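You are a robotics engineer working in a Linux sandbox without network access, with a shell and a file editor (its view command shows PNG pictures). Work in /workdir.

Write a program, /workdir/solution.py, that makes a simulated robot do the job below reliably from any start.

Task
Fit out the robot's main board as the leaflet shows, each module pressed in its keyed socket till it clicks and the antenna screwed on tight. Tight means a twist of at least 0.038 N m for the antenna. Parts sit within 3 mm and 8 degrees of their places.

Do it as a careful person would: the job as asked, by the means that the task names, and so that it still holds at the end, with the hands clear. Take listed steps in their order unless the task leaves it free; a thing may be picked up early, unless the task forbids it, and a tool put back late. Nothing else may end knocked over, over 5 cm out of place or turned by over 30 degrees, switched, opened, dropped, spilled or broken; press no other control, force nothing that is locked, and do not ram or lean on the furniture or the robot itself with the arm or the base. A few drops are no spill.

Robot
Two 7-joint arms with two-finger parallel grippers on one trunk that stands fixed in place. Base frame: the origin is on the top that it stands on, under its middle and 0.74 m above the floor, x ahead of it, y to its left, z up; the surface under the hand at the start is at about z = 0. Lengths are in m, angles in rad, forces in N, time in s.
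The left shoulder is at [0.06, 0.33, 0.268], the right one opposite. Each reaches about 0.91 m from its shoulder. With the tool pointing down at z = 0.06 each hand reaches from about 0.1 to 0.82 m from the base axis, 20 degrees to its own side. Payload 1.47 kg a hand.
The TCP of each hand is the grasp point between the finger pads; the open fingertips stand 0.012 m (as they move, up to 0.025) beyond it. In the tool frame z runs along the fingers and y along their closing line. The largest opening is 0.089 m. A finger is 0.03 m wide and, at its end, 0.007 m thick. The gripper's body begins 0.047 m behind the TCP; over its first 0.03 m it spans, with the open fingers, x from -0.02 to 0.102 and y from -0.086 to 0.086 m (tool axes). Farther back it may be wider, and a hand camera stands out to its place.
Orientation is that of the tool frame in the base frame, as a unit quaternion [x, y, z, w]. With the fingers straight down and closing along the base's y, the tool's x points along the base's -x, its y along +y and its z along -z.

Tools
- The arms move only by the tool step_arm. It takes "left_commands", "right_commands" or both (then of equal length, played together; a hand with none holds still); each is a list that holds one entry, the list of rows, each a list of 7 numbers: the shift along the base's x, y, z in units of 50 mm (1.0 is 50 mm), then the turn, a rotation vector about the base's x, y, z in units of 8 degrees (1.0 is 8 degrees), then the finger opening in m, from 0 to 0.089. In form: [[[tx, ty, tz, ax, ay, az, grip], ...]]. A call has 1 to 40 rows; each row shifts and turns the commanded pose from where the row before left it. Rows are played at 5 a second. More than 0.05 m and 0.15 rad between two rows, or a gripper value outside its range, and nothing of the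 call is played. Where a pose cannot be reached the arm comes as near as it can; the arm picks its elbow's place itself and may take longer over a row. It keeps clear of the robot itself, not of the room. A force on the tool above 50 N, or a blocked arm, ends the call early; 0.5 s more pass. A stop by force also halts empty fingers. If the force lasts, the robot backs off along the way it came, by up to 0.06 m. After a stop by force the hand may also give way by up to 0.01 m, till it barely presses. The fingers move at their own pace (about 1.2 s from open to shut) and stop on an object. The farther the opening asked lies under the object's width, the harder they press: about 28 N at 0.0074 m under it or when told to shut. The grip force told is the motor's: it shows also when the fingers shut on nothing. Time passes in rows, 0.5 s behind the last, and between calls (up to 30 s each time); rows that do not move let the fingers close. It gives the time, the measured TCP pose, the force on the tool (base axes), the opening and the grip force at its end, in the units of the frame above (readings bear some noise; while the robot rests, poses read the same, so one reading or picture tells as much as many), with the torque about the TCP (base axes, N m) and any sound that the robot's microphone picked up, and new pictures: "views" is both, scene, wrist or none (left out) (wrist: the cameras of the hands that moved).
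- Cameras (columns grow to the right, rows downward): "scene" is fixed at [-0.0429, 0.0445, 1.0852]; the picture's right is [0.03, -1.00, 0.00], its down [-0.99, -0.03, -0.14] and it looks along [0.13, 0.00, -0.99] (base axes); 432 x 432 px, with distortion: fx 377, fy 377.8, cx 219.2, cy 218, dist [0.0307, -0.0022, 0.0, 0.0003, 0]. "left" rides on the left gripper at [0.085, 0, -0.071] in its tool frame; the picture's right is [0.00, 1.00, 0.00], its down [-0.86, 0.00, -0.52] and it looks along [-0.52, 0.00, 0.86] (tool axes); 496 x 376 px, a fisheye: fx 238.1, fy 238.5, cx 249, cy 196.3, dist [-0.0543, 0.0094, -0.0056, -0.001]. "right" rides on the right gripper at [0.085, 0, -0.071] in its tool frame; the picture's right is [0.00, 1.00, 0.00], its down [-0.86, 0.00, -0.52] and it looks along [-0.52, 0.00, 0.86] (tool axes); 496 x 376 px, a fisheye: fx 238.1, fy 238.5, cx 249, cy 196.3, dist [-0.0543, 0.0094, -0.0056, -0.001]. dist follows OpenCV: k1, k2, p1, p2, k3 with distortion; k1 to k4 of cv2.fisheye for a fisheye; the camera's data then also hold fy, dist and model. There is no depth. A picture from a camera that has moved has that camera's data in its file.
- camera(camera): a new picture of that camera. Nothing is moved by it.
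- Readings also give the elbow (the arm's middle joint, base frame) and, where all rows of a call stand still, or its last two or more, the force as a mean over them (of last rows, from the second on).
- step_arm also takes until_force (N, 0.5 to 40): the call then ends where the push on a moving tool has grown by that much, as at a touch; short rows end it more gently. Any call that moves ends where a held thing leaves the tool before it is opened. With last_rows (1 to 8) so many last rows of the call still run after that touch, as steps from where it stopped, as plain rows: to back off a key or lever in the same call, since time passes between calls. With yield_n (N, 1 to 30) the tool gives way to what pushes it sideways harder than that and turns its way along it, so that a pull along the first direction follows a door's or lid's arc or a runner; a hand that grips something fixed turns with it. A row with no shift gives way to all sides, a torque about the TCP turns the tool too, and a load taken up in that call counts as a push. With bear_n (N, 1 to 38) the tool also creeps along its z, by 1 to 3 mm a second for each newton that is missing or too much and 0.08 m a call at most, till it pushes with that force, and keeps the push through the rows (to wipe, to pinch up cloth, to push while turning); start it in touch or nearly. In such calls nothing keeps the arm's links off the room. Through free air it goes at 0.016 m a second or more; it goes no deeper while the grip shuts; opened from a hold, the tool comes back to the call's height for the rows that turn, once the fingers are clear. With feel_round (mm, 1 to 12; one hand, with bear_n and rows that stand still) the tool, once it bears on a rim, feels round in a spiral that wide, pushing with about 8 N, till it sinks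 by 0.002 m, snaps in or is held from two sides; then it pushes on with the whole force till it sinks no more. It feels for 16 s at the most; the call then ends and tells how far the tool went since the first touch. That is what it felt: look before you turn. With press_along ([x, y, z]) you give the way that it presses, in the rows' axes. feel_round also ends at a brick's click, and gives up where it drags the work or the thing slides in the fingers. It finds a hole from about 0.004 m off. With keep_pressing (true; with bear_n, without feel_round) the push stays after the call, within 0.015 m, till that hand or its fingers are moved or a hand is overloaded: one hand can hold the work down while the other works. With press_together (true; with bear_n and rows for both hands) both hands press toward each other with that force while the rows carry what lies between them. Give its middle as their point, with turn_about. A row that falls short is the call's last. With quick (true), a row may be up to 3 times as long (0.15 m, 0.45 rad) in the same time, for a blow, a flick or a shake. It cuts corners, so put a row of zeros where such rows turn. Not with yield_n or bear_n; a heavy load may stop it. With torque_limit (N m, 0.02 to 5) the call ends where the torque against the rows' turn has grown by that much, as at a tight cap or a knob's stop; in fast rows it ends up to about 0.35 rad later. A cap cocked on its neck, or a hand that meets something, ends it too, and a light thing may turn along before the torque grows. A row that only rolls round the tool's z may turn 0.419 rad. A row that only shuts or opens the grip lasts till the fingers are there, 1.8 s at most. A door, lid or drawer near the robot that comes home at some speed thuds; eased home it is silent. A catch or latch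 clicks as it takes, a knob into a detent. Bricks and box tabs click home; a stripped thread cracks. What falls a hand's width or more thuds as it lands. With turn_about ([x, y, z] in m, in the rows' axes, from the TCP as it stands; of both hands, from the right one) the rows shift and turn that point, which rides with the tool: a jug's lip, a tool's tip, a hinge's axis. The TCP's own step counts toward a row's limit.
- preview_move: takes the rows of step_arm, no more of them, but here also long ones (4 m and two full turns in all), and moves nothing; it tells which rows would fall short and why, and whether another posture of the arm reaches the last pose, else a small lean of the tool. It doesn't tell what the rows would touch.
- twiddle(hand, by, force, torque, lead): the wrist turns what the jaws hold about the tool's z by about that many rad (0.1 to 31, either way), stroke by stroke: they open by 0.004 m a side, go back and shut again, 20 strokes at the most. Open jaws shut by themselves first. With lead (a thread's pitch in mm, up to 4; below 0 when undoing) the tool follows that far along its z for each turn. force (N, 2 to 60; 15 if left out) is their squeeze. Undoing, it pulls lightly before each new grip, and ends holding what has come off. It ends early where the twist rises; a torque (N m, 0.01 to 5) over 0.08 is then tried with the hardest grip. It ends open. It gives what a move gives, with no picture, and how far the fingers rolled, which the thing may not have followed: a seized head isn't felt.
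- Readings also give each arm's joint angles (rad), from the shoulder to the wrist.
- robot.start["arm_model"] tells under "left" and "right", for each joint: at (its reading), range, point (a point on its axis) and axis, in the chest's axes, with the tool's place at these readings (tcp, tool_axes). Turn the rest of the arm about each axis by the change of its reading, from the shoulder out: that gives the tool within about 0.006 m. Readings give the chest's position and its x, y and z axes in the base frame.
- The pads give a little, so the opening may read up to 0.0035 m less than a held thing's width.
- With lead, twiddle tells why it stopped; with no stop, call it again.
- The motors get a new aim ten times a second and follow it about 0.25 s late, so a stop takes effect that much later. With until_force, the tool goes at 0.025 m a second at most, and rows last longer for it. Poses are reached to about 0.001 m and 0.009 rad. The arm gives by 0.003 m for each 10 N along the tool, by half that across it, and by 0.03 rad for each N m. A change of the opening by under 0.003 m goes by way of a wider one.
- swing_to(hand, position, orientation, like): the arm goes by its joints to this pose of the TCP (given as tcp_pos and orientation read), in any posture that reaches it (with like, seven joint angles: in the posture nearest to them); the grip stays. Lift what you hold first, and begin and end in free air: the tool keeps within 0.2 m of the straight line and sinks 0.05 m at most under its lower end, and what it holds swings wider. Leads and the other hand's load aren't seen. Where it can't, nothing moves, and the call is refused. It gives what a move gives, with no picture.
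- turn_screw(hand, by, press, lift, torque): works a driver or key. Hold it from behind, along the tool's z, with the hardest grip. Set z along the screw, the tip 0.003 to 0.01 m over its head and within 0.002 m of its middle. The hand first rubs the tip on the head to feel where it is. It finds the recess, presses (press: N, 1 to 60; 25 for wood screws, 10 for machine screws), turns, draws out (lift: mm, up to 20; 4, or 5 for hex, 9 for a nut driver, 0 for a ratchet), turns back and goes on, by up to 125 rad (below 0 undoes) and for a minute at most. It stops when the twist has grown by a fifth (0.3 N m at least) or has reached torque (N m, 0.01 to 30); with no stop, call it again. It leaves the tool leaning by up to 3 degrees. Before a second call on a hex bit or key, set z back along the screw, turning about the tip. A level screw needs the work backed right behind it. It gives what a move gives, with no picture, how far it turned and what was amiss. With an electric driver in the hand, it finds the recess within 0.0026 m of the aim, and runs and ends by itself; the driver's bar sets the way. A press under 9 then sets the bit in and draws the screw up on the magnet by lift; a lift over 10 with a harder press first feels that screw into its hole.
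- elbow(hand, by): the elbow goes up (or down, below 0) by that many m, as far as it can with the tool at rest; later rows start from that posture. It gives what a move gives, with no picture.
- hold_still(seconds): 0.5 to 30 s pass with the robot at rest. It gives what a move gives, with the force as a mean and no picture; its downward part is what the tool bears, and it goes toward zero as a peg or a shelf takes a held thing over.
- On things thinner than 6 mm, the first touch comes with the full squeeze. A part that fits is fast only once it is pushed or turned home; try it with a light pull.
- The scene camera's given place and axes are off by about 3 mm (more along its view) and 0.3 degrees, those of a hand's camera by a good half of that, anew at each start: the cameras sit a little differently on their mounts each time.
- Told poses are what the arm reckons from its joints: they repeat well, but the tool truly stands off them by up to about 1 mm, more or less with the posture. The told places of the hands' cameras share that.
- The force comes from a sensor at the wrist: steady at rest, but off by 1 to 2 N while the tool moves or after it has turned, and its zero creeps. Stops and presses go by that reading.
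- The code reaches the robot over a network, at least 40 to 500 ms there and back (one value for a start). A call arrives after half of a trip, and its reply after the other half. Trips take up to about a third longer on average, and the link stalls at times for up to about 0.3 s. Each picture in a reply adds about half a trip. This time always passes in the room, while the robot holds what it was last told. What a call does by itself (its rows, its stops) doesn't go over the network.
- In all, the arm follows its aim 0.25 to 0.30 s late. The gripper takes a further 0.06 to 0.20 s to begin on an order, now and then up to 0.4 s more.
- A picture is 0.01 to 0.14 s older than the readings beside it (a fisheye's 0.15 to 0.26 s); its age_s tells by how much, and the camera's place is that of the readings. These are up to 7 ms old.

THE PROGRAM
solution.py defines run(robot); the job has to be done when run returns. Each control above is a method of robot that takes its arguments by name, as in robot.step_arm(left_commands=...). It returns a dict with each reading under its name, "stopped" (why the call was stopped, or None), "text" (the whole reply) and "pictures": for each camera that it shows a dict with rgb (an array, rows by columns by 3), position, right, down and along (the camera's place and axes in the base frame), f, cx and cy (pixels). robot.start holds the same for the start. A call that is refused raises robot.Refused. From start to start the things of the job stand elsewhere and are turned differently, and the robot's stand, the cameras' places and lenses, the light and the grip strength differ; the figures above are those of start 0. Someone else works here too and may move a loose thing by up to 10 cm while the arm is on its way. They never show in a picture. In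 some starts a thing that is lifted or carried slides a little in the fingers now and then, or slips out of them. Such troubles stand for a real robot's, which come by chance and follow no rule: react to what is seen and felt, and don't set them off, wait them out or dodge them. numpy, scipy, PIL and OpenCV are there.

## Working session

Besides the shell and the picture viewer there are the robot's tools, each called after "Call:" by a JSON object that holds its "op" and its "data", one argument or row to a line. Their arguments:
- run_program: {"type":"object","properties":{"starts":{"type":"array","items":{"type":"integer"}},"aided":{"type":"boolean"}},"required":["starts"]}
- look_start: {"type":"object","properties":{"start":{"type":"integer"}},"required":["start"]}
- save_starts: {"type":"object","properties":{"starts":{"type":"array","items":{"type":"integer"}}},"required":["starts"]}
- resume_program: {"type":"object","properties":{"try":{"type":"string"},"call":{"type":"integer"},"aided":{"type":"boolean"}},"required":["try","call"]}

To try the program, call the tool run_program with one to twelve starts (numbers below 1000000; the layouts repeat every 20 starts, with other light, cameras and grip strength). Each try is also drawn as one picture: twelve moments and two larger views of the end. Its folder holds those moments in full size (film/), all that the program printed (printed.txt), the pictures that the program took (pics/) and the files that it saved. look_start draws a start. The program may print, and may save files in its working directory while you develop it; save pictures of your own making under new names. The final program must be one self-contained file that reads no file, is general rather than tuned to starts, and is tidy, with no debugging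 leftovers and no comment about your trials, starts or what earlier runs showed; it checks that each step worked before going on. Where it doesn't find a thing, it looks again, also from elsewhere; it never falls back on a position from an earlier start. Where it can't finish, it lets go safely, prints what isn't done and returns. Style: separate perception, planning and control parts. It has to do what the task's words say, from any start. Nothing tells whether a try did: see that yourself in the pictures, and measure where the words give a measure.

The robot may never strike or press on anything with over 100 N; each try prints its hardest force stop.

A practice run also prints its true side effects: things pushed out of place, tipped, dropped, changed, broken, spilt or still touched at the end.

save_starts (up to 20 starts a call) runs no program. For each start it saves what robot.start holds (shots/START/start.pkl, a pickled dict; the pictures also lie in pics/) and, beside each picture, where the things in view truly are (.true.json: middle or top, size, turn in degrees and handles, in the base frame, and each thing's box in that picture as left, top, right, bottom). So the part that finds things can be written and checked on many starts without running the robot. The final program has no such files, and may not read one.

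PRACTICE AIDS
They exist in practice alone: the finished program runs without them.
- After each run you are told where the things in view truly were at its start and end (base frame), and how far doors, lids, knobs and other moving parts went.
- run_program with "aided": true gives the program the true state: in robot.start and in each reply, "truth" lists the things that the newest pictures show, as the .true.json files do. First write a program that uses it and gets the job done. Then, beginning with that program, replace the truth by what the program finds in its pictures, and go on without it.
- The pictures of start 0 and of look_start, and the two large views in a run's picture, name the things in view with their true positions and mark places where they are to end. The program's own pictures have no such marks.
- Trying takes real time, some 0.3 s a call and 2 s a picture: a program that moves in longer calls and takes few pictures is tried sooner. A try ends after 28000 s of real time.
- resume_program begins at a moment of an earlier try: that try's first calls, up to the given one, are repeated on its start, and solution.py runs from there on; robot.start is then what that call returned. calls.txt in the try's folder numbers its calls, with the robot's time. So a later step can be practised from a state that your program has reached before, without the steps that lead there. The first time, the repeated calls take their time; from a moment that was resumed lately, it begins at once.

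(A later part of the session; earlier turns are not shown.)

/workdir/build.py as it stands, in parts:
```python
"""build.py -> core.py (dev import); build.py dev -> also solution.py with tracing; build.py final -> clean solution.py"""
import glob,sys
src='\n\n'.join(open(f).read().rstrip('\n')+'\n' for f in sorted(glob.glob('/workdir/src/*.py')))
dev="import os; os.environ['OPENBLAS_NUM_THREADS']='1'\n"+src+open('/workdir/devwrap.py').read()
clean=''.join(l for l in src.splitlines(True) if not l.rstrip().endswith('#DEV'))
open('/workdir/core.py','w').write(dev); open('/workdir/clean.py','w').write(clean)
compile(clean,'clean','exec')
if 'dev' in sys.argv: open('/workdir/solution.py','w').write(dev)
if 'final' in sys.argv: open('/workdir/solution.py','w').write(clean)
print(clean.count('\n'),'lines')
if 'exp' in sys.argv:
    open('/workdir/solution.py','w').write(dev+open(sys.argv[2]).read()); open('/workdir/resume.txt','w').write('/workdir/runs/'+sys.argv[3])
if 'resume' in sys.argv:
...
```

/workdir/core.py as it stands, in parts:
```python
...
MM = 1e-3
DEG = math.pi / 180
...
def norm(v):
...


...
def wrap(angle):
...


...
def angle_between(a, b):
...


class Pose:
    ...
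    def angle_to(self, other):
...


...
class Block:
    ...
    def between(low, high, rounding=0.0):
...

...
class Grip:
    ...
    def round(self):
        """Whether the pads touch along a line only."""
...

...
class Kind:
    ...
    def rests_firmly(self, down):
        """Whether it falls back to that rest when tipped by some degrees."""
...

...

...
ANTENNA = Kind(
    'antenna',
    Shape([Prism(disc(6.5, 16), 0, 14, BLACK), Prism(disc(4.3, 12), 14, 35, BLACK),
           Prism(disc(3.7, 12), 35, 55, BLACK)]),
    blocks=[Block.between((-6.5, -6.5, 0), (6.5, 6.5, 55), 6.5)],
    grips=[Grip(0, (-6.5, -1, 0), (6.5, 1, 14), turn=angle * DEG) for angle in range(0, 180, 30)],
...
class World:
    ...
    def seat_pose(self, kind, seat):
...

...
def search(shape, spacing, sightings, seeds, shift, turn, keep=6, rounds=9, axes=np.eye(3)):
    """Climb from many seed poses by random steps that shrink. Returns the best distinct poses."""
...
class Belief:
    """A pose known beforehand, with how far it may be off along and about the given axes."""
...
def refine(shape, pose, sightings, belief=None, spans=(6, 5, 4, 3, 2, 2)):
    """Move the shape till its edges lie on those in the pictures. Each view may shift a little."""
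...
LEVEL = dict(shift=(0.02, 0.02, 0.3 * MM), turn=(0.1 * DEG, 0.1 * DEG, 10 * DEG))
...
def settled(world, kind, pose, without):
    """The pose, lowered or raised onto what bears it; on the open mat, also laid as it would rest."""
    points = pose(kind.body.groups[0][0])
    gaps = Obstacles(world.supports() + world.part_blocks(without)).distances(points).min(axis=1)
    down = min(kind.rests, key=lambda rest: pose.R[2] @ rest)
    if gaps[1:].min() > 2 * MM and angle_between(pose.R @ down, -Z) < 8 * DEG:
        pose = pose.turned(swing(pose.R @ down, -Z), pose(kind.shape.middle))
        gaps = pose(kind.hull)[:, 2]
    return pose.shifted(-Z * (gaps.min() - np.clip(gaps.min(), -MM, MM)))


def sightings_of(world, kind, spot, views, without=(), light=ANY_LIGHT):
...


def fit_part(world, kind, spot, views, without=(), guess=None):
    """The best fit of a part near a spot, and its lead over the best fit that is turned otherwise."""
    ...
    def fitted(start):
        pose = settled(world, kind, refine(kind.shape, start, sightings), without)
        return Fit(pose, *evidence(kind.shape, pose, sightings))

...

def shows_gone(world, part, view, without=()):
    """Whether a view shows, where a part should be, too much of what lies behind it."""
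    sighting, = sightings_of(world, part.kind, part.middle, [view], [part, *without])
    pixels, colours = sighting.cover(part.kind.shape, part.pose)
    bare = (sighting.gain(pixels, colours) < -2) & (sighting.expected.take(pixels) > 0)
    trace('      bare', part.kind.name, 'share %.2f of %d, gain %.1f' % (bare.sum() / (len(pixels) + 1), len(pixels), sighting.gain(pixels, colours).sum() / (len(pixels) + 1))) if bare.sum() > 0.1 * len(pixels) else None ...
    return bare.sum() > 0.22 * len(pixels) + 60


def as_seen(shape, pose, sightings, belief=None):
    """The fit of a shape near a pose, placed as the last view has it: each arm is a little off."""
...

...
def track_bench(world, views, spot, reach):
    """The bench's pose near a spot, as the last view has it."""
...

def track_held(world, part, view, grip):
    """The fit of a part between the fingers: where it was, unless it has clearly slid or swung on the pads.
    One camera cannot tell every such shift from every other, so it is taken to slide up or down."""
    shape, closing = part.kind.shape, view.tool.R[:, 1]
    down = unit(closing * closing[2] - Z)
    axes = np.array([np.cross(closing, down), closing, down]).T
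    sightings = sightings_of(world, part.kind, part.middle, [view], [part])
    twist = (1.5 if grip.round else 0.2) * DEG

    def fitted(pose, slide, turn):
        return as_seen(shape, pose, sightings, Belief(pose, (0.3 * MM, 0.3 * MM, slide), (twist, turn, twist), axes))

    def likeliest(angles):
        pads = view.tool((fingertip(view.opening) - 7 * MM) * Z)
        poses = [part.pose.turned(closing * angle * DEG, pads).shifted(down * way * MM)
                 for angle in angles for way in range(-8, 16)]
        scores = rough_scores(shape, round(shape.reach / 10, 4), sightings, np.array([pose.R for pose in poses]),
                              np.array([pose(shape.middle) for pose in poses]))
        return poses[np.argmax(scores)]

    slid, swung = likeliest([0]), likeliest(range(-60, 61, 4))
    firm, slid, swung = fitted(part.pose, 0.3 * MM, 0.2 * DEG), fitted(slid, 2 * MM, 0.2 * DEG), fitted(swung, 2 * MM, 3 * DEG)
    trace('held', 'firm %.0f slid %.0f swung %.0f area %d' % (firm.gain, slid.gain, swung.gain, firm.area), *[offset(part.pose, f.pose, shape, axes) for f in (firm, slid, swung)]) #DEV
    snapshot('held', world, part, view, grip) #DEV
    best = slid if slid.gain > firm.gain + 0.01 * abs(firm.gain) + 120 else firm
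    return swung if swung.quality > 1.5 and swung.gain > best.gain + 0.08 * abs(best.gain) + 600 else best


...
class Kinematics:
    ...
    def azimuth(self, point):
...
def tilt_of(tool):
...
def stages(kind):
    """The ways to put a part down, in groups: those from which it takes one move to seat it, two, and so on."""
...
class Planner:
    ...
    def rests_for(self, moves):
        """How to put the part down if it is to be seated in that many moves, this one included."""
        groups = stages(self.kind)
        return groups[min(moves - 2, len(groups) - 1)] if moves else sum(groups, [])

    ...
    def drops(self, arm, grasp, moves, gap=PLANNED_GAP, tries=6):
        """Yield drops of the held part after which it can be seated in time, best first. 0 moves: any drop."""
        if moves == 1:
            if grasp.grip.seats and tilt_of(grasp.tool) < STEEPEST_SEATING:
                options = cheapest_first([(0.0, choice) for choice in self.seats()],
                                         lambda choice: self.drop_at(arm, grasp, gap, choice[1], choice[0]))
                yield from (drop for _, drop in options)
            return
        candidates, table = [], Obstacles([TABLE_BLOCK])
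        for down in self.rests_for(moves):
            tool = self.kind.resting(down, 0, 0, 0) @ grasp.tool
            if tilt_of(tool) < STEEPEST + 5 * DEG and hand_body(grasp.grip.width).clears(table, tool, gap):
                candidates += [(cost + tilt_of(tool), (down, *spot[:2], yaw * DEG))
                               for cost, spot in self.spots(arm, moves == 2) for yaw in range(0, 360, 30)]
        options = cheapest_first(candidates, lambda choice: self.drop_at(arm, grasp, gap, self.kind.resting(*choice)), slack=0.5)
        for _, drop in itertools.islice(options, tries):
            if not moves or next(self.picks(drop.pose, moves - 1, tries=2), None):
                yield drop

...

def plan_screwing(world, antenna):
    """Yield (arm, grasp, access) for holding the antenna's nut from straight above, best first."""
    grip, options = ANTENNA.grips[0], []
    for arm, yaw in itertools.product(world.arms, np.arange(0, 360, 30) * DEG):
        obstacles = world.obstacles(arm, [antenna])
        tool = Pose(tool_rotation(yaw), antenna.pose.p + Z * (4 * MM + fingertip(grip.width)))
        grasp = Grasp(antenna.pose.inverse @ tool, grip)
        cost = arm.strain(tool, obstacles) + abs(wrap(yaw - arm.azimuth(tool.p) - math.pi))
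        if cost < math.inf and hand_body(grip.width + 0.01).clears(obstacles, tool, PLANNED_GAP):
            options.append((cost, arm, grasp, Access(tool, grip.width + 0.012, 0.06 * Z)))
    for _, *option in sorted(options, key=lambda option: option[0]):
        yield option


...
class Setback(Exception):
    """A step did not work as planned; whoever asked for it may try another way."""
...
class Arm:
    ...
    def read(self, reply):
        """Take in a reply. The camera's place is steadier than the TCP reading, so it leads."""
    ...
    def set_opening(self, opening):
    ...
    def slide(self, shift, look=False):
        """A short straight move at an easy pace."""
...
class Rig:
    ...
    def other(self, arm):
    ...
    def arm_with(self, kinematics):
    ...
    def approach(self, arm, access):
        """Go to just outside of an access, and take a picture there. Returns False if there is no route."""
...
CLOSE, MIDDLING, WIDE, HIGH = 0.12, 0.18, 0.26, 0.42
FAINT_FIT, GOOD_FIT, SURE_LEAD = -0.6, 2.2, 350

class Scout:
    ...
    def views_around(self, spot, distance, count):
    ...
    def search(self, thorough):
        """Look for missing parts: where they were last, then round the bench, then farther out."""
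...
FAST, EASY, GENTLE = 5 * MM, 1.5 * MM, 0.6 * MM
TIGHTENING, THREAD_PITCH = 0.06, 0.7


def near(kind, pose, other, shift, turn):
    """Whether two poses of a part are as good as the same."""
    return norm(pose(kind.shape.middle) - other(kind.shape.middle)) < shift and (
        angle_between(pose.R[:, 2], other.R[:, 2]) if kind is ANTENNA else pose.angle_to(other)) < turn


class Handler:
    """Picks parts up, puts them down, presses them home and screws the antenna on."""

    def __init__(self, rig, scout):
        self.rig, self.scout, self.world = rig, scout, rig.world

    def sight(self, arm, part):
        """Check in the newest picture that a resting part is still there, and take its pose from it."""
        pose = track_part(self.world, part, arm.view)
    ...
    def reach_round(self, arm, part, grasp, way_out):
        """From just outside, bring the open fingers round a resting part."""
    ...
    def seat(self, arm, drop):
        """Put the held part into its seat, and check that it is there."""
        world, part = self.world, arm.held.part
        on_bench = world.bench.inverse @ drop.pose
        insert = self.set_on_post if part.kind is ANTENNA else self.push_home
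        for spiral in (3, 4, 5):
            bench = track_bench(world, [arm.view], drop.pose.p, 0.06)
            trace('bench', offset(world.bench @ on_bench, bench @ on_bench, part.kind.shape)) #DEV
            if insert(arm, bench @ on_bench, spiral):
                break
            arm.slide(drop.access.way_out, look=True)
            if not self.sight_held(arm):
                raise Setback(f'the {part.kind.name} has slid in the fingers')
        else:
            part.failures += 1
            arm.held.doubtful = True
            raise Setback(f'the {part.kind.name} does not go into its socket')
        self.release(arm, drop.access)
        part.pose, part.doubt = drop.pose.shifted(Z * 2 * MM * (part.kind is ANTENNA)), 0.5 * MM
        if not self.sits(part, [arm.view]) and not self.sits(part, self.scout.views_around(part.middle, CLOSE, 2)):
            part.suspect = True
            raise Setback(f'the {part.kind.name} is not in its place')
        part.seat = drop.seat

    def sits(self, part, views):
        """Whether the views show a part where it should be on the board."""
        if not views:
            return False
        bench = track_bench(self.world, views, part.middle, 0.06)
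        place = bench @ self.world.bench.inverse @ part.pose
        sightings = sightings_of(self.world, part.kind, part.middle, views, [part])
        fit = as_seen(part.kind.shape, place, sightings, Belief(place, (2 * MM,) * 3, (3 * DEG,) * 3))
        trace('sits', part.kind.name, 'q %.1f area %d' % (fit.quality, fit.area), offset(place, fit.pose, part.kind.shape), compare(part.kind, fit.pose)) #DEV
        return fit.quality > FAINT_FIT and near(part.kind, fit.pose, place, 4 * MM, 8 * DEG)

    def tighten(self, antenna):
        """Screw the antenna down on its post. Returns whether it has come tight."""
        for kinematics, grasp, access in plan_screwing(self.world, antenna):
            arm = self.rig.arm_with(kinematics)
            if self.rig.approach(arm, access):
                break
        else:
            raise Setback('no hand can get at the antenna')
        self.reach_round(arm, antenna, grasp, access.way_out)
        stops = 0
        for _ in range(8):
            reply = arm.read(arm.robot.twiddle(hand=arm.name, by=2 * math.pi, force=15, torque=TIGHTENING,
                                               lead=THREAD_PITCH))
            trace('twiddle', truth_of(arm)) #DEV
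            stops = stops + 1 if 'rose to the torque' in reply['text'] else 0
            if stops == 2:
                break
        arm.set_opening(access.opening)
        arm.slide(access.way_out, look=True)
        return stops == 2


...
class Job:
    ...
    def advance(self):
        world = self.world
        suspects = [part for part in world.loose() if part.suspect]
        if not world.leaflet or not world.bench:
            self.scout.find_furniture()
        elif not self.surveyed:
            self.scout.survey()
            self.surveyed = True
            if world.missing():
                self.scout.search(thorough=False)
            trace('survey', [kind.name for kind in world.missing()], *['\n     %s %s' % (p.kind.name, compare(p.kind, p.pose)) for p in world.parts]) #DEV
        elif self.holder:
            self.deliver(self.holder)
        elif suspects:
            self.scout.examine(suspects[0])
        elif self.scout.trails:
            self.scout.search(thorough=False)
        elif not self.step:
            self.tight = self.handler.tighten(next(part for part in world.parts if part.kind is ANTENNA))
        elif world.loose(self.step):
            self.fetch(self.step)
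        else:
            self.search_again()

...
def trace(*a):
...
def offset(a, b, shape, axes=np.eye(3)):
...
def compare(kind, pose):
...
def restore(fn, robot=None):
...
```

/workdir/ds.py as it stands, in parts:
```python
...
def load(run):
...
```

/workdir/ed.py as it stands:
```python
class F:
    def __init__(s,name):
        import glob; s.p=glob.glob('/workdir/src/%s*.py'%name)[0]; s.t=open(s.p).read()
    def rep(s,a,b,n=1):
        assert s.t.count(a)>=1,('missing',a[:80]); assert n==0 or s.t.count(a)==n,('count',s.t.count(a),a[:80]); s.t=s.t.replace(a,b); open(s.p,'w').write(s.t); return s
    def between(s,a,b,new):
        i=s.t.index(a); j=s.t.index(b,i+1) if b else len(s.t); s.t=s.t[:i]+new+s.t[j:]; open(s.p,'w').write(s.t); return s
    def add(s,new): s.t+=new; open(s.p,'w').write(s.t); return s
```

View /workdir/runs/029_start9/film.png

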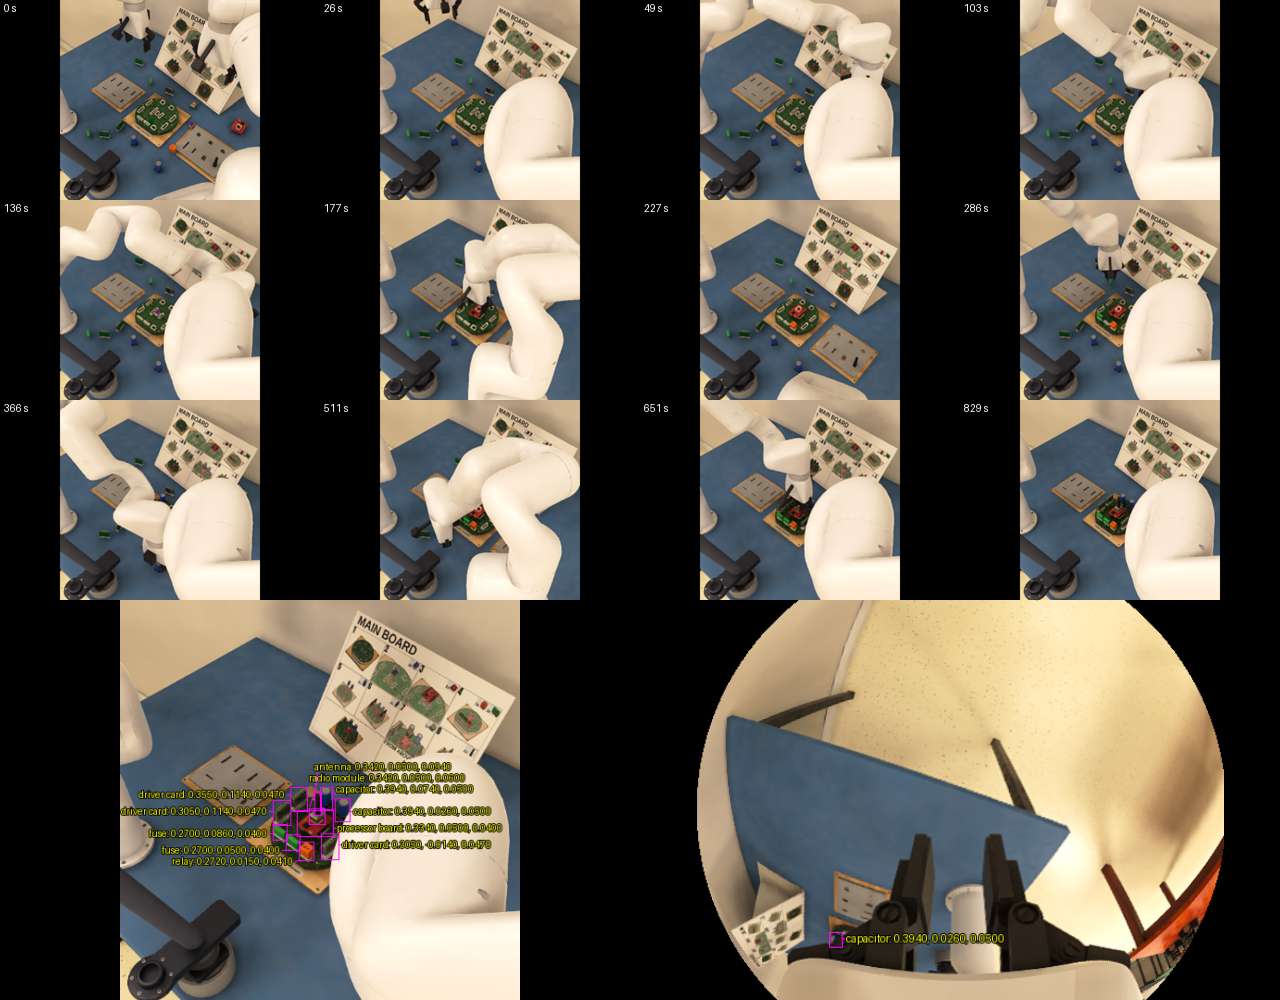

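```bash
cd /workdir; for s in 6 15; do grep "twiddle [lr]\|antenna \[" runs/029_start$s/trace.txt | cut -c1-200; done; python3 - <<'E'
import json,glob,numpy as np
for s in range(20):
    T={}
    for f in glob.glob(f'shots/{s}/pics/*.true.json'):
        d=json.load(open(f)); d=d if isinstance(d,list) else d.get('things',d)
        for t in d: T[(t['name'],tuple(np.round(t['centre'],3)))]=t
    ant=[t for t in T.values() if t['name']=='antenna']
    if not ant: print(s,'no antenna seen'); continue
    b=np.array(ant[0]['centre'][:2])+(0.028,0.299)
    out=[]
    for t in T.values():
        if t['name'] in('antenna','leaflet'): continue
        dx,dy=np.array(t['centre'][:2])-b
        foam=abs(dx)<0.068 and abs(abs(dy)-0.235)<0.088
        if foam or (t['tilt'] not in (0,90,180)): out.append('%s z%.0f tilt %s%s'%(t['name'][:4],t['centre'][2]*1000,t['tilt'],' FOAM'*int(foam)))
    print(s,len(T),b.round(2),out)
E
```

```text
 344  863.1 antenna [ 1.763  -2.0022  0.8695] F [0.2, 0.5, 1.0] T [-0.02, -0.03, -0.01]
 356  907.8    . twiddle l  {'by': 6.283185307179586} [341.7 -49.8 100. ] w 0.0192  [fingers rolled: 6.283 strokes: 3]
 357  934.7    . twiddle l  {'by': 6.283185307179586} [342.2 -51.1 100.1] w 0.0192  [fingers rolled: 6.283 strokes: 3]
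 358  969.3    . twiddle l  {'by': 6.283185307179586} [341.1 -50.   99.5] w 0.0192  [fingers rolled: 5.463 strokes: 4 stopped: the twist at the wrist rose to the torque asked for]
 359  980.7    . twiddle l  {'by': 6.283185307179586} [341.3 -49.9  99.6] w 0.0192  [fingers rolled: 0.035 strokes: 2 stopped: the twist at the wrist rose to the torque asked for]
 291  734.0 antenna [ 0.9307 -0.4239  2.8696] F [0.78, 0.37, 4.61] T [-0.02, 0.03, 0.0]
 300  784.4    . twiddle l  {'by': 6.283185307179586} [292.  -99.8  99.6] w 0.0207  [fingers rolled: 6.283 strokes: 4]
 301  813.4    . twiddle l  {'by': 6.283185307179586} [292.2 -99.7  99.1] w 0.0201  [fingers rolled: 6.283 strokes: 4]
 302  849.1    . twiddle l  {'by': 6.283185307179586} [291.9 -99.6  97.7] w 0.0201  [fingers rolled: 5.637 strokes: 5 stopped: the twist at the wrist rose to the torque asked for]
 303  860.5    . twiddle l  {'by': 6.283185307179586} [291.8 -99.8  97.5] w 0.0201  [fingers rolled: 0.017 strokes: 2 stopped: the twist at the wrist rose to the torque asked for]
0 14 [0.28 0.  ] ['driv z8 tilt 82', 'radi z14 tilt 4']
1 14 [ 0.33 -0.05] ['gyro z12 tilt 2', 'driv z6 tilt 92', 'driv z23 tilt 8', 'radi z11 tilt 137']
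2 14 [0.23 0.  ] ['proc z15 tilt 6', 'driv z11 tilt 83']
3 14 [ 0.33 -0.05] ['fuse z7 tilt 103']
4 13 [ 0.33 -0.25] []
5 14 [ 0.28 -0.05] []
6 14 [ 0.33 -0.05] ['capa z12 tilt 91']
7 14 [ 0.33 -0.05] ['radi z11 tilt 137']
8 14 [0.33 0.05] ['driv z23 tilt 12']
9 14 [0.33 0.05] []
10 14 [ 0.28 -0.05] ['proc z14 tilt 3', 'driv z23 tilt 9']
11 14 [ 0.33 -0.05] ['gyro z8 tilt 66', 'proc z15 tilt 8', 'capa z16 tilt 79']
12 14 [ 0.33 -0.05] ['gyro z12 tilt 3']
13 14 [ 0.28 -0.1 ] ['capa z12 tilt 92']
14 14 [0.33 0.15] ['fuse z5 tilt 93', 'rela z13 tilt 70', 'capa z12 tilt 92', 'capa z12 tilt 92']
15 14 [ 0.28 -0.1 ] ['driv z23 tilt 13', 'driv z23 tilt 9']
16 14 [ 0.23 -0.25] ['capa z14 tilt 83', 'driv z8 tilt 82', 'radi z11 tilt 137']
17 14 [0.33 0.15] []
18 14 [ 0.33 -0.05] ['proc z15 tilt 6', 'capa z12 tilt 91']
19 14 [0.28 0.  ] ['capa z12 tilt 91', 'driv z23 tilt 11']
```

```bash
cd /workdir; python3 - <<'E'
from ed import F
f=F('34')
f.rep("angle_between(pose.R @ down, -Z) < 8 * DEG:","angle_between(pose.R @ down, -Z) < 30 * DEG:")
f.rep('''        pose = settled(world, kind, refine(kind.shape, start, sightings), without)
        return Fit''','''        free = refine(kind.shape, start, sightings)
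        pose = settled(world, kind, free, without)
        if pose.angle_to(free) > 2 * DEG:
            level = Belief(pose, (5 * MM, 5 * MM, 0.7 * MM), LEVEL['turn'])
            pose = settled(world, kind, refine(kind.shape, pose, sightings, level, spans=(4, 3, 2)), without)
        return Fit''')
g=F('55')
g.rep('''        groups = stages(self.kind)
        return groups[min(moves - 2, len(groups) - 1)] if moves else sum(groups, [])''','''        groups = stages(self.kind)
        return groups[min(moves - 2, len(groups) - 1)] if moves else self.kind.rests''')
g.rep("candidates += [(cost + tilt_of(tool), (down, *spot[:2], yaw * DEG))","wobble = 0.0 if moves or self.kind.rests_firmly(down) else 2.0\n                candidates += [(cost + wobble + tilt_of(tool), (down, *spot[:2], yaw * DEG))")
g.rep("def plan_screwing(world, antenna):","def plan_screwing(world, antenna, at_hand):")
g.rep("+ abs(wrap(yaw - arm.azimuth(tool.p) - math.pi))\n","+ abs(wrap(yaw - arm.azimuth(tool.p) - math.pi)) + (arm is not at_hand)\n")
h=F('80')
h.rep("TIGHTENING, THREAD_PITCH = 0.06, 0.7","TIGHTENING, THREAD_PITCH, LEAST_TURNS = 0.06, 0.7, 2")
h.rep("        self.rig, self.scout, self.world = rig, scout, rig.world\n","        self.rig, self.scout, self.world = rig, scout, rig.world\n        self.turns = 0.0\n")
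h.between("    def tighten(", None, '''    def screw(self, arm, turns):
        """Turn the antenna between the fingers. Returns whether the twist rose to TIGHTENING."""
        reply = arm.read(arm.robot.twiddle(hand=arm.name, by=2 * math.pi * turns, force=15, torque=TIGHTENING,
                                           lead=math.copysign(THREAD_PITCH, turns)))
        rolled = re.search(r'fingers rolled: -?([\\d.]+)', reply['text'])
        self.turns += math.copysign(float(rolled[1]) / (2 * math.pi), turns) if rolled else 0.0
        return 'rose to the torque' in reply['text']

    def tighten(self, antenna):
        """Screw the antenna down till it holds the full twist twice running. Binding early, it is eased back."""
        at_hand = self.rig.at_hand and self.rig.at_hand.kinematics
        for kinematics, grasp, access in plan_screwing(self.world, antenna, at_hand):
            arm = self.rig.arm_with(kinematics)
            if self.rig.approach(arm, access):
                break
        else:
            raise Setback('no hand can get at the antenna')
        self.reach_round(arm, antenna, grasp, access.way_out)
        stops = 0
        for _ in range(8):
            stops = stops + 1 if self.screw(arm, 1) else 0
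            if stops == 2 and self.turns > LEAST_TURNS:
                break
            if stops == 2:
                self.screw(arm, -0.5)
                stops = 0
        arm.set_opening(access.opening)
        arm.slide(access.way_out, look=True)
        antenna.pose = self.world.seat_pose(ANTENNA, antenna.seat)
        if not self.sits(antenna):
            antenna.seat, antenna.suspect, self.turns = None, True, 0.0
            raise Setback('the antenna is not in its place')
        if stops < 2:
            raise Setback('the antenna has not come tight')
''')
h.rep("if not self.sits(part, [arm.view]) and not self.sits(part, self.scout.views_around(part.middle, CLOSE, 2)):","if not self.sits(part):")
h.between("    def sits(", "    def screw(", '''    def sits(self, part):
        """Whether a part is where it should be on the board: by the newest picture, or else by two more."""
        return (shows_seated(self.world, part, [self.rig.at_hand.view])
                or shows_seated(self.world, part, self.scout.views_around(part.middle, CLOSE, 2)))

''')
h.between("def near(", "class Handler", "")
t=F('36')
t.rep("def shows_gone(",'''FAINT_FIT = -0.6


def near(kind, pose, other, shift, turn):
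    """Whether two poses of a part are as good as the same."""
    return norm(pose(kind.shape.middle) - other(kind.shape.middle)) < shift and (
        angle_between(pose.R[:, 2], other.R[:, 2]) if kind is ANTENNA else pose.angle_to(other)) < turn


def shows_gone(''')
t.rep("def track_held(",'''def shows_seated(world, part, views):
    """Whether the views show a part in its place on the board, against which it may stand out but faintly."""
    if not views:
        return False
    place = track_bench(world, views, part.middle, 0.06) @ world.bench.inverse @ part.pose
    sightings = sightings_of(world, part.kind, part.middle, views, [part])
    fit = as_seen(part.kind.shape, place, sightings, Belief(place, (2 * MM,) * 3, (3 * DEG,) * 3))
    trace('sits', part.kind.name, 'q %.1f area %d' % (fit.quality, fit.area), offset(place, fit.pose, part.kind.shape), compare(part.kind, fit.pose)) #DEV
    return fit.quality > FAINT_FIT and near(part.kind, fit.pose, place, 4 * MM, 8 * DEG)


def track_held(''')
F('78').rep("FAINT_FIT, GOOD_FIT, SURE_LEAD = -0.6, 2.2, 350","GOOD_FIT, SURE_LEAD = 2.2, 350")
F('90').rep("            self.tight = self.handler.tighten(next(part for part in world.parts if part.kind is ANTENNA))\n","            self.handler.tighten(next(part for part in world.parts if part.kind is ANTENNA))\n            self.tight = True\n")
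E
python3 build.py dev; cat > t12.py <<'E'
from core import *
import core,glob
fn=sys.argv[1]
world,part,views,fit=restore(fn)
f,lead=fit_part(world,part.kind,part.middle,views[-3:],[part],part.pose)
print(f.quality,lead,compare(part.kind,f.pose),offset(fit.pose,f.pose,part.kind.shape))
E
python3 t12.py runs/029_start12/snap_0108_examine.pkl; grep -h "sits" runs/029_start*/trace.txt | cut -c12-150 | sort -k3,3 -k2,2 | awk '{print}' | grep -E "driver|antenna|radio"
```

```text
2567 lines
4.909519876516464 2357.60546875 at 0.192 0.076 0.014 tilt 0 (mm -1.5 0.1 -0.9 deg -3.0 7.8 0.0)
 sits driver card q -0.2 area 1445 (mm -1.1 -0.1 -0.6 deg -1.1 -1.8 0.8) at 0.306 0.014 0.049 tilt 2 TRUE-EST(-0.6 0.1 -1.5 tilt 0 yaw -0.7
 sits driver card q -0.2 area 1490 (mm -1.9 -0.2 0.1 deg 1.4 -0.4 -0.3) at 0.305 -0.164 0.048 tilt 1 TRUE-EST(-0.0 -0.1 -1.1 tilt 1 yaw 0.3
 sits driver card q -0.2 area 1600 (mm 0.1 -0.3 -1.8 deg -0.1 -0.6 0.3) at 0.355 -0.013 0.047 tilt 1 TRUE-EST(-0.1 -0.5 0.2 tilt 1 yaw -0.3
 sits driver card q -0.2 area 1755 (mm -1.0 -0.3 -1.8 deg -0.9 -1.3 -0.1) at 0.355 -0.114 0.047 tilt 2 TRUE-EST(0.5 0.1 -0.2 tilt 0 yaw 0.3
 sits driver card q -0.3 area 1626 (mm -0.5 0.7 -0.3 deg -3.2 -1.0 -0.0) at 0.305 -0.034 0.048 tilt 3 TRUE-EST(0.3 -0.8 0.0 tilt 4 yaw 0.0)
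 sits driver card q 0.2 area 1628 (mm 0.0 -1.1 -1.0 deg 2.8 2.7 0.3) at 0.353 0.013 0.048 tilt 4 TRUE-EST(2.5 0.2 0.3 tilt 4 yaw -0.2)
 sits driver card q 0.3 area 1432 (mm -0.8 -0.8 -1.0 deg 0.6 -0.6 -0.2) at 0.306 -0.014 0.048 tilt 1 TRUE-EST(-0.5 -0.2 -0.7 tilt 1 yaw 0.3
 sits driver card q 0.3 area 1557 (mm -0.6 0.0 -1.2 deg -0.3 0.6 0.1) at 0.254 -0.164 0.047 tilt 1 TRUE-EST(1.5 -0.3 1.2 tilt 1 yaw -0.1)
 sits driver card q 0.3 area 1579 (mm -1.8 -0.9 -1.5 deg 0.9 -0.5 0.4) at 0.355 0.112 0.047 tilt 1 TRUE-EST(-0.4 1.7 0.0 tilt 1 yaw 0.7)
 sits driver card q 0.5 area 1359 (mm -0.1 -1.4 -0.1 deg 3.8 1.4 -0.1) at 0.255 -0.036 0.048 tilt 4 TRUE-EST(1.0 -0.8 -0.0 tilt 4 yaw 0.1)
 sits driver card q 0.8 area 1458 (mm -0.4 0.0 -1.1 deg 0.7 -1.4 0.3) at 0.306 0.113 0.047 tilt 2 TRUE-EST(-1.2 1.3 -0.4 tilt 1 yaw -0.2)
 sits driver card q 2.3 area 908 (mm -0.4 0.3 -1.4 deg -0.8 -1.2 0.6) at 0.306 -0.113 0.047 tilt 1 TRUE-EST(0.1 0.3 0.8 tilt 2 yaw 0.5)
 sits radio module q 1.2 area 1698 (mm -2.0 -0.1 -0.9 deg 0.2 0.5 -0.3) at 0.290 -0.100 0.059 tilt 1 TRUE-EST(2.3 -0.3 0.7 tilt 0 yaw 0.2)
 sits radio module q 1.7 area 1836 (mm 1.2 0.1 -1.3 deg 0.2 0.1 -0.1) at 0.342 0.051 0.060 tilt 0 TRUE-EST(-0.2 -0.8 0.5 tilt 0 yaw 0.2)
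 sits radio module q 1.8 area 1740 (mm 1.1 0.2 -2.0 deg 0.4 3.3 -0.2) at 0.342 -0.050 0.059 tilt 3 TRUE-EST(0.2 0.1 1.2 tilt 0 yaw 0.4)
 sits antenna q 1.7 area 889 (mm 0.6 0.3 -0.1 deg 1.1 -0.9 0.1) at 0.342 -0.051 0.097 tilt 1 TRUE-EST(0.4 1.2 -1.2 tilt 0 yaw 15.1)
 sits antenna q 2.1 area 782 (mm 0.4 -0.8 -0.0 deg -0.6 0.7 -0.0) at 0.343 0.051 0.097 tilt 1 TRUE-EST(0.4 -1.5 -0.2 tilt 1 yaw -109.0)
 sits antenna q 2.1 area 890 (mm -0.1 -0.2 0.4 deg -0.7 -0.3 -0.0) at 0.290 -0.100 0.097 tilt 1 TRUE-EST(0.5 -0.4 -0.0 tilt 1 yaw 38.9)
```

```bash
cd /workdir && ls && wc -l src/*.py && cat build.py && cat devwrap.py | head -150
```

```text
__pycache__
build.py
camlib.py
clean.py
collect.py
core.py
devlib.py
devlib2.py
devtruth.py
devwrap.py
ds.py
e0.py
e1.py
e2.py
ed.py
f1.pkl
f2.pkl
fitall.py
fitall.sh
held0.pkl
held1.pkl
mont.py
o1.txt
o2.txt
pic.py
pics
reg.py
reg.sh
resume.txt
runs
samples.py
samples0.pkl
scanviews.py
shots
solution.py
src
start0
t.py
t1.py
t10.py
t11.py
t12.py
t2.py
t3.py
t4.py
t5.py
t6.py
t7.py
t8.py
t9.py
t_ik.py
tex.py
train.py
v
w0.pkl
w1.pkl
w2.pkl
w3.pkl
w4.pkl
w5.pkl
w6.pkl
w7.pkl
    20 src/00_head.py
   181 src/10_geometry.py
   420 src/20_models.py
    88 src/25_world.py
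    46 src/28_colours.py
   153 src/30_camera.py
   174 src/32_fitting.py
   164 src/34_finding.py
    79 src/36_tracking.py
   211 src/50_motion_planning.py
   277 src/55_grasp_planning.py
   167 src/70_arm.py
   104 src/75_rig.py
   124 src/78_scout.py
   191 src/80_handler.py
   160 src/90_job.py
  2559 total
"""build.py -> core.py (dev import); build.py dev -> also solution.py with tracing; build.py final -> clean solution.py"""
import glob,sys
src='\n\n'.join(open(f).read().rstrip('\n')+'\n' for f in sorted(glob.glob('/workdir/src/*.py')))
dev="import os; os.environ['OPENBLAS_NUM_THREADS']='1'\n"+src+open('/workdir/devwrap.py').read()
clean=''.join(l for l in src.splitlines(True) if not l.rstrip().endswith('#DEV'))
open('/workdir/core.py','w').write(dev); open('/workdir/clean.py','w').write(clean)
compile(clean,'clean','exec')
if 'dev' in sys.argv: open('/workdir/solution.py','w').write(dev)
if 'final' in sys.argv: open('/workdir/solution.py','w').write(clean)
print(clean.count('\n'),'lines')
if 'exp' in sys.argv:
    open('/workdir/solution.py','w').write(dev+open(sys.argv[2]).read()); open('/workdir/resume.txt','w').write('/workdir/runs/'+sys.argv[3])
if 'resume' in sys.argv:
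    open('/workdir/solution.py','w').write(dev); open('/workdir/resume.txt','w').write('/workdir/runs/'+sys.argv[2])


# ---------------------------------------------------------------- development only
import os, sys, time, pickle, traceback, types
np.set_printoptions(precision=4, suppress=True, linewidth=250, legacy='1.25')
class Dev: calls = 0; t = 0.0; truth = {}; last = []; out = None; t0 = time.time(); pic = 0; cap = 1700
def trace(*a):
    def f(x):
        if isinstance(x, float): return '%.3g' % x
        if isinstance(x, list): return '[' + ' '.join(f(y) for y in x) + ']'
        return str(x)
    print('%4d %6.1f ' % (Dev.calls, Dev.t) + ' '.join(f(x) for x in a), file=Dev.out or sys.stdout, flush=True)
def offset(a, b, shape, axes=np.eye(3)):
    return '(mm %.1f %.1f %.1f deg %.1f %.1f %.1f)' % (*((b(shape.middle) - a(shape.middle)) @ axes / MM), *(rotation_vector(b.R @ a.R.T) @ axes / DEG))
def compare(kind, pose):
    m = pose(kind.shape.middle); s = 'at %.3f %.3f %.3f tilt %.0f' % (*m, angle_between(pose.R[:, 2], Z) / DEG)
    T = [t for t in Dev.last if t['name'] == kind.name and norm(m - t['centre']) < 0.03] or [t for t in Dev.truth.values() if t['name'] == kind.name]
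    if not T: return s
    t = min(T, key=lambda t: norm(m - t['centre']))
    return s + ' TRUE-EST(%.1f %.1f %.1f tilt %s yaw %.1f)' % (*((t['centre'] - m) / MM), t['tilt'], wrap(t['yaw'] * DEG - pose.yaw) / DEG)
def truth_of(arm): return 'F %s T %s' % (arm.reply.get(arm.name + '_mean force', arm.reply[arm.name + '_ft_force']), arm.reply[arm.name + '_torque'])
class Proxy:
    def __init__(s, robot): s.r = robot; s.start = robot.start; s.Refused = robot.Refused; s.note(robot.start)
    def note(s, d):
        Dev.t = d.get('time_s', Dev.t)
        if d.get('truth') and d.get('pictures'):
            Dev.last = d['truth']
            for t in d['truth']: Dev.truth[(t['name'], tuple(np.round(t['centre'], 2)))] = t
    def __getattr__(s, name):
        def call(**kw):
            Dev.calls += 1
            if Dev.t > Dev.cap or time.time() - Dev.t0 > 1.5 * Dev.cap or os.path.exists('/workdir/STOP'): raise TimeoutError('dev cap')
            try: d = getattr(s.r, name)(**kw)
            except s.Refused as e: trace('  REFUSED', name, str(e)[:200]); raise
            s.note(d); hand = kw.get('hand') or ('left' if 'left_commands' in kw else 'right')
            extra = [l for l in d['text'].split('\n') if not re.match(r'(time_s|left_|right_|chest|views|pictures|truth|(left|right) joints allow|\s*$)', l)]
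            extra = [l.split('; the commanded')[0].replace('the force on the tool changed by as much as was asked', 'force')[:230] for l in extra if 'pics/' not in l and 'every row is in reach' not in l]
            opts = {k: v for k, v in kw.items() if k in ('until_force', 'bear_n', 'feel_round', 'by', 'torque_limit')}
            if name != 'preview_move' or extra:
                rows = len(kw[hand + '_commands'][0]) if hand + '_commands' in kw else ''
                trace('   .', name, hand[0], rows, opts or '', np.round(np.array(d.get(hand + '_tcp_pos', [0])) * 1000, 1), 'w', d.get(hand + '_gripper_width'), 'PIC' * bool(d.get('pictures')), extra or '')
            return d
        return call
def shared():
    S = {('kind', k.name): k for k in STEPS}; S.update({('grip', k.name, i): g for k in STEPS for i, g in enumerate(k.grips)})
    S.update({('class', n): c for n, c in globals().items() if isinstance(c, type) and c.__module__ == Pose.__module__}); return S
def save(obj, fn):
    ids = {id(v): k for k, v in shared().items()}
    class P(pickle.Pickler):
        def persistent_id(s, o):
            if isinstance(o, Proxy): return ('robot',)
            if isinstance(o, Lens): return ('lens', o.size, o.focal, o.centre, o.distortion)
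            return ids.get(id(o))
        def reducer_override(s, o):
            if isinstance(o, View): return o.__reduce_ex__(4)[:2] + ({k: v for k, v in o.__dict__.items() if k not in ('rgb', 'cells')},)
            return NotImplemented
    with open(fn, 'wb') as f: P(f, 4).dump(obj)
def restore(fn, robot=None):
    S = shared()
    class U(pickle.Unpickler):
        def persistent_load(s, k): return robot if k == ('robot',) else lens_of(*k[1:]) if k[0] == 'lens' else S[k]
    return U(open(fn, 'rb')).load()
def checkpoint(job):
    if Dev.out:
        trace('ROUND', job.step and job.step.name, 'real %.0f cpu %.0f' % (time.time() - Dev.t0, time.process_time()))
        save((job, Dev.calls, Dev.truth), 'ck_%04d.pkl' % Dev.calls)
def snapshot(name, *things):
    if Dev.out: save(things, 'snap_%04d_%s.pkl' % (Dev.calls, name))
plain_run = run
def run(robot):
    global Job
    Dev.out = open('trace.txt', 'w'); proxy = Proxy(robot)
    if robot.start['time_s'] > 0.5:
        job, Dev.calls, Dev.truth = restore(open('/workdir/resume.txt').read().strip(), proxy)
        real = Job; Job = lambda robot: job; globals()['Job_'] = real
        _shared = shared
        globals()['shared'] = lambda: {**{k: v for k, v in _shared().items() if k != ('class', 'Job_')}, ('class', 'Job'): real}
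    try: plain_run(proxy)
    except TimeoutError: print('DEV CAP')
    except Exception: traceback.print_exc(file=Dev.out); traceback.print_exc()
    print('sim %.0f real %.0f cpu %.0f calls %d' % (Dev.t, time.time() - Dev.t0, time.process_time(), Dev.calls))
```

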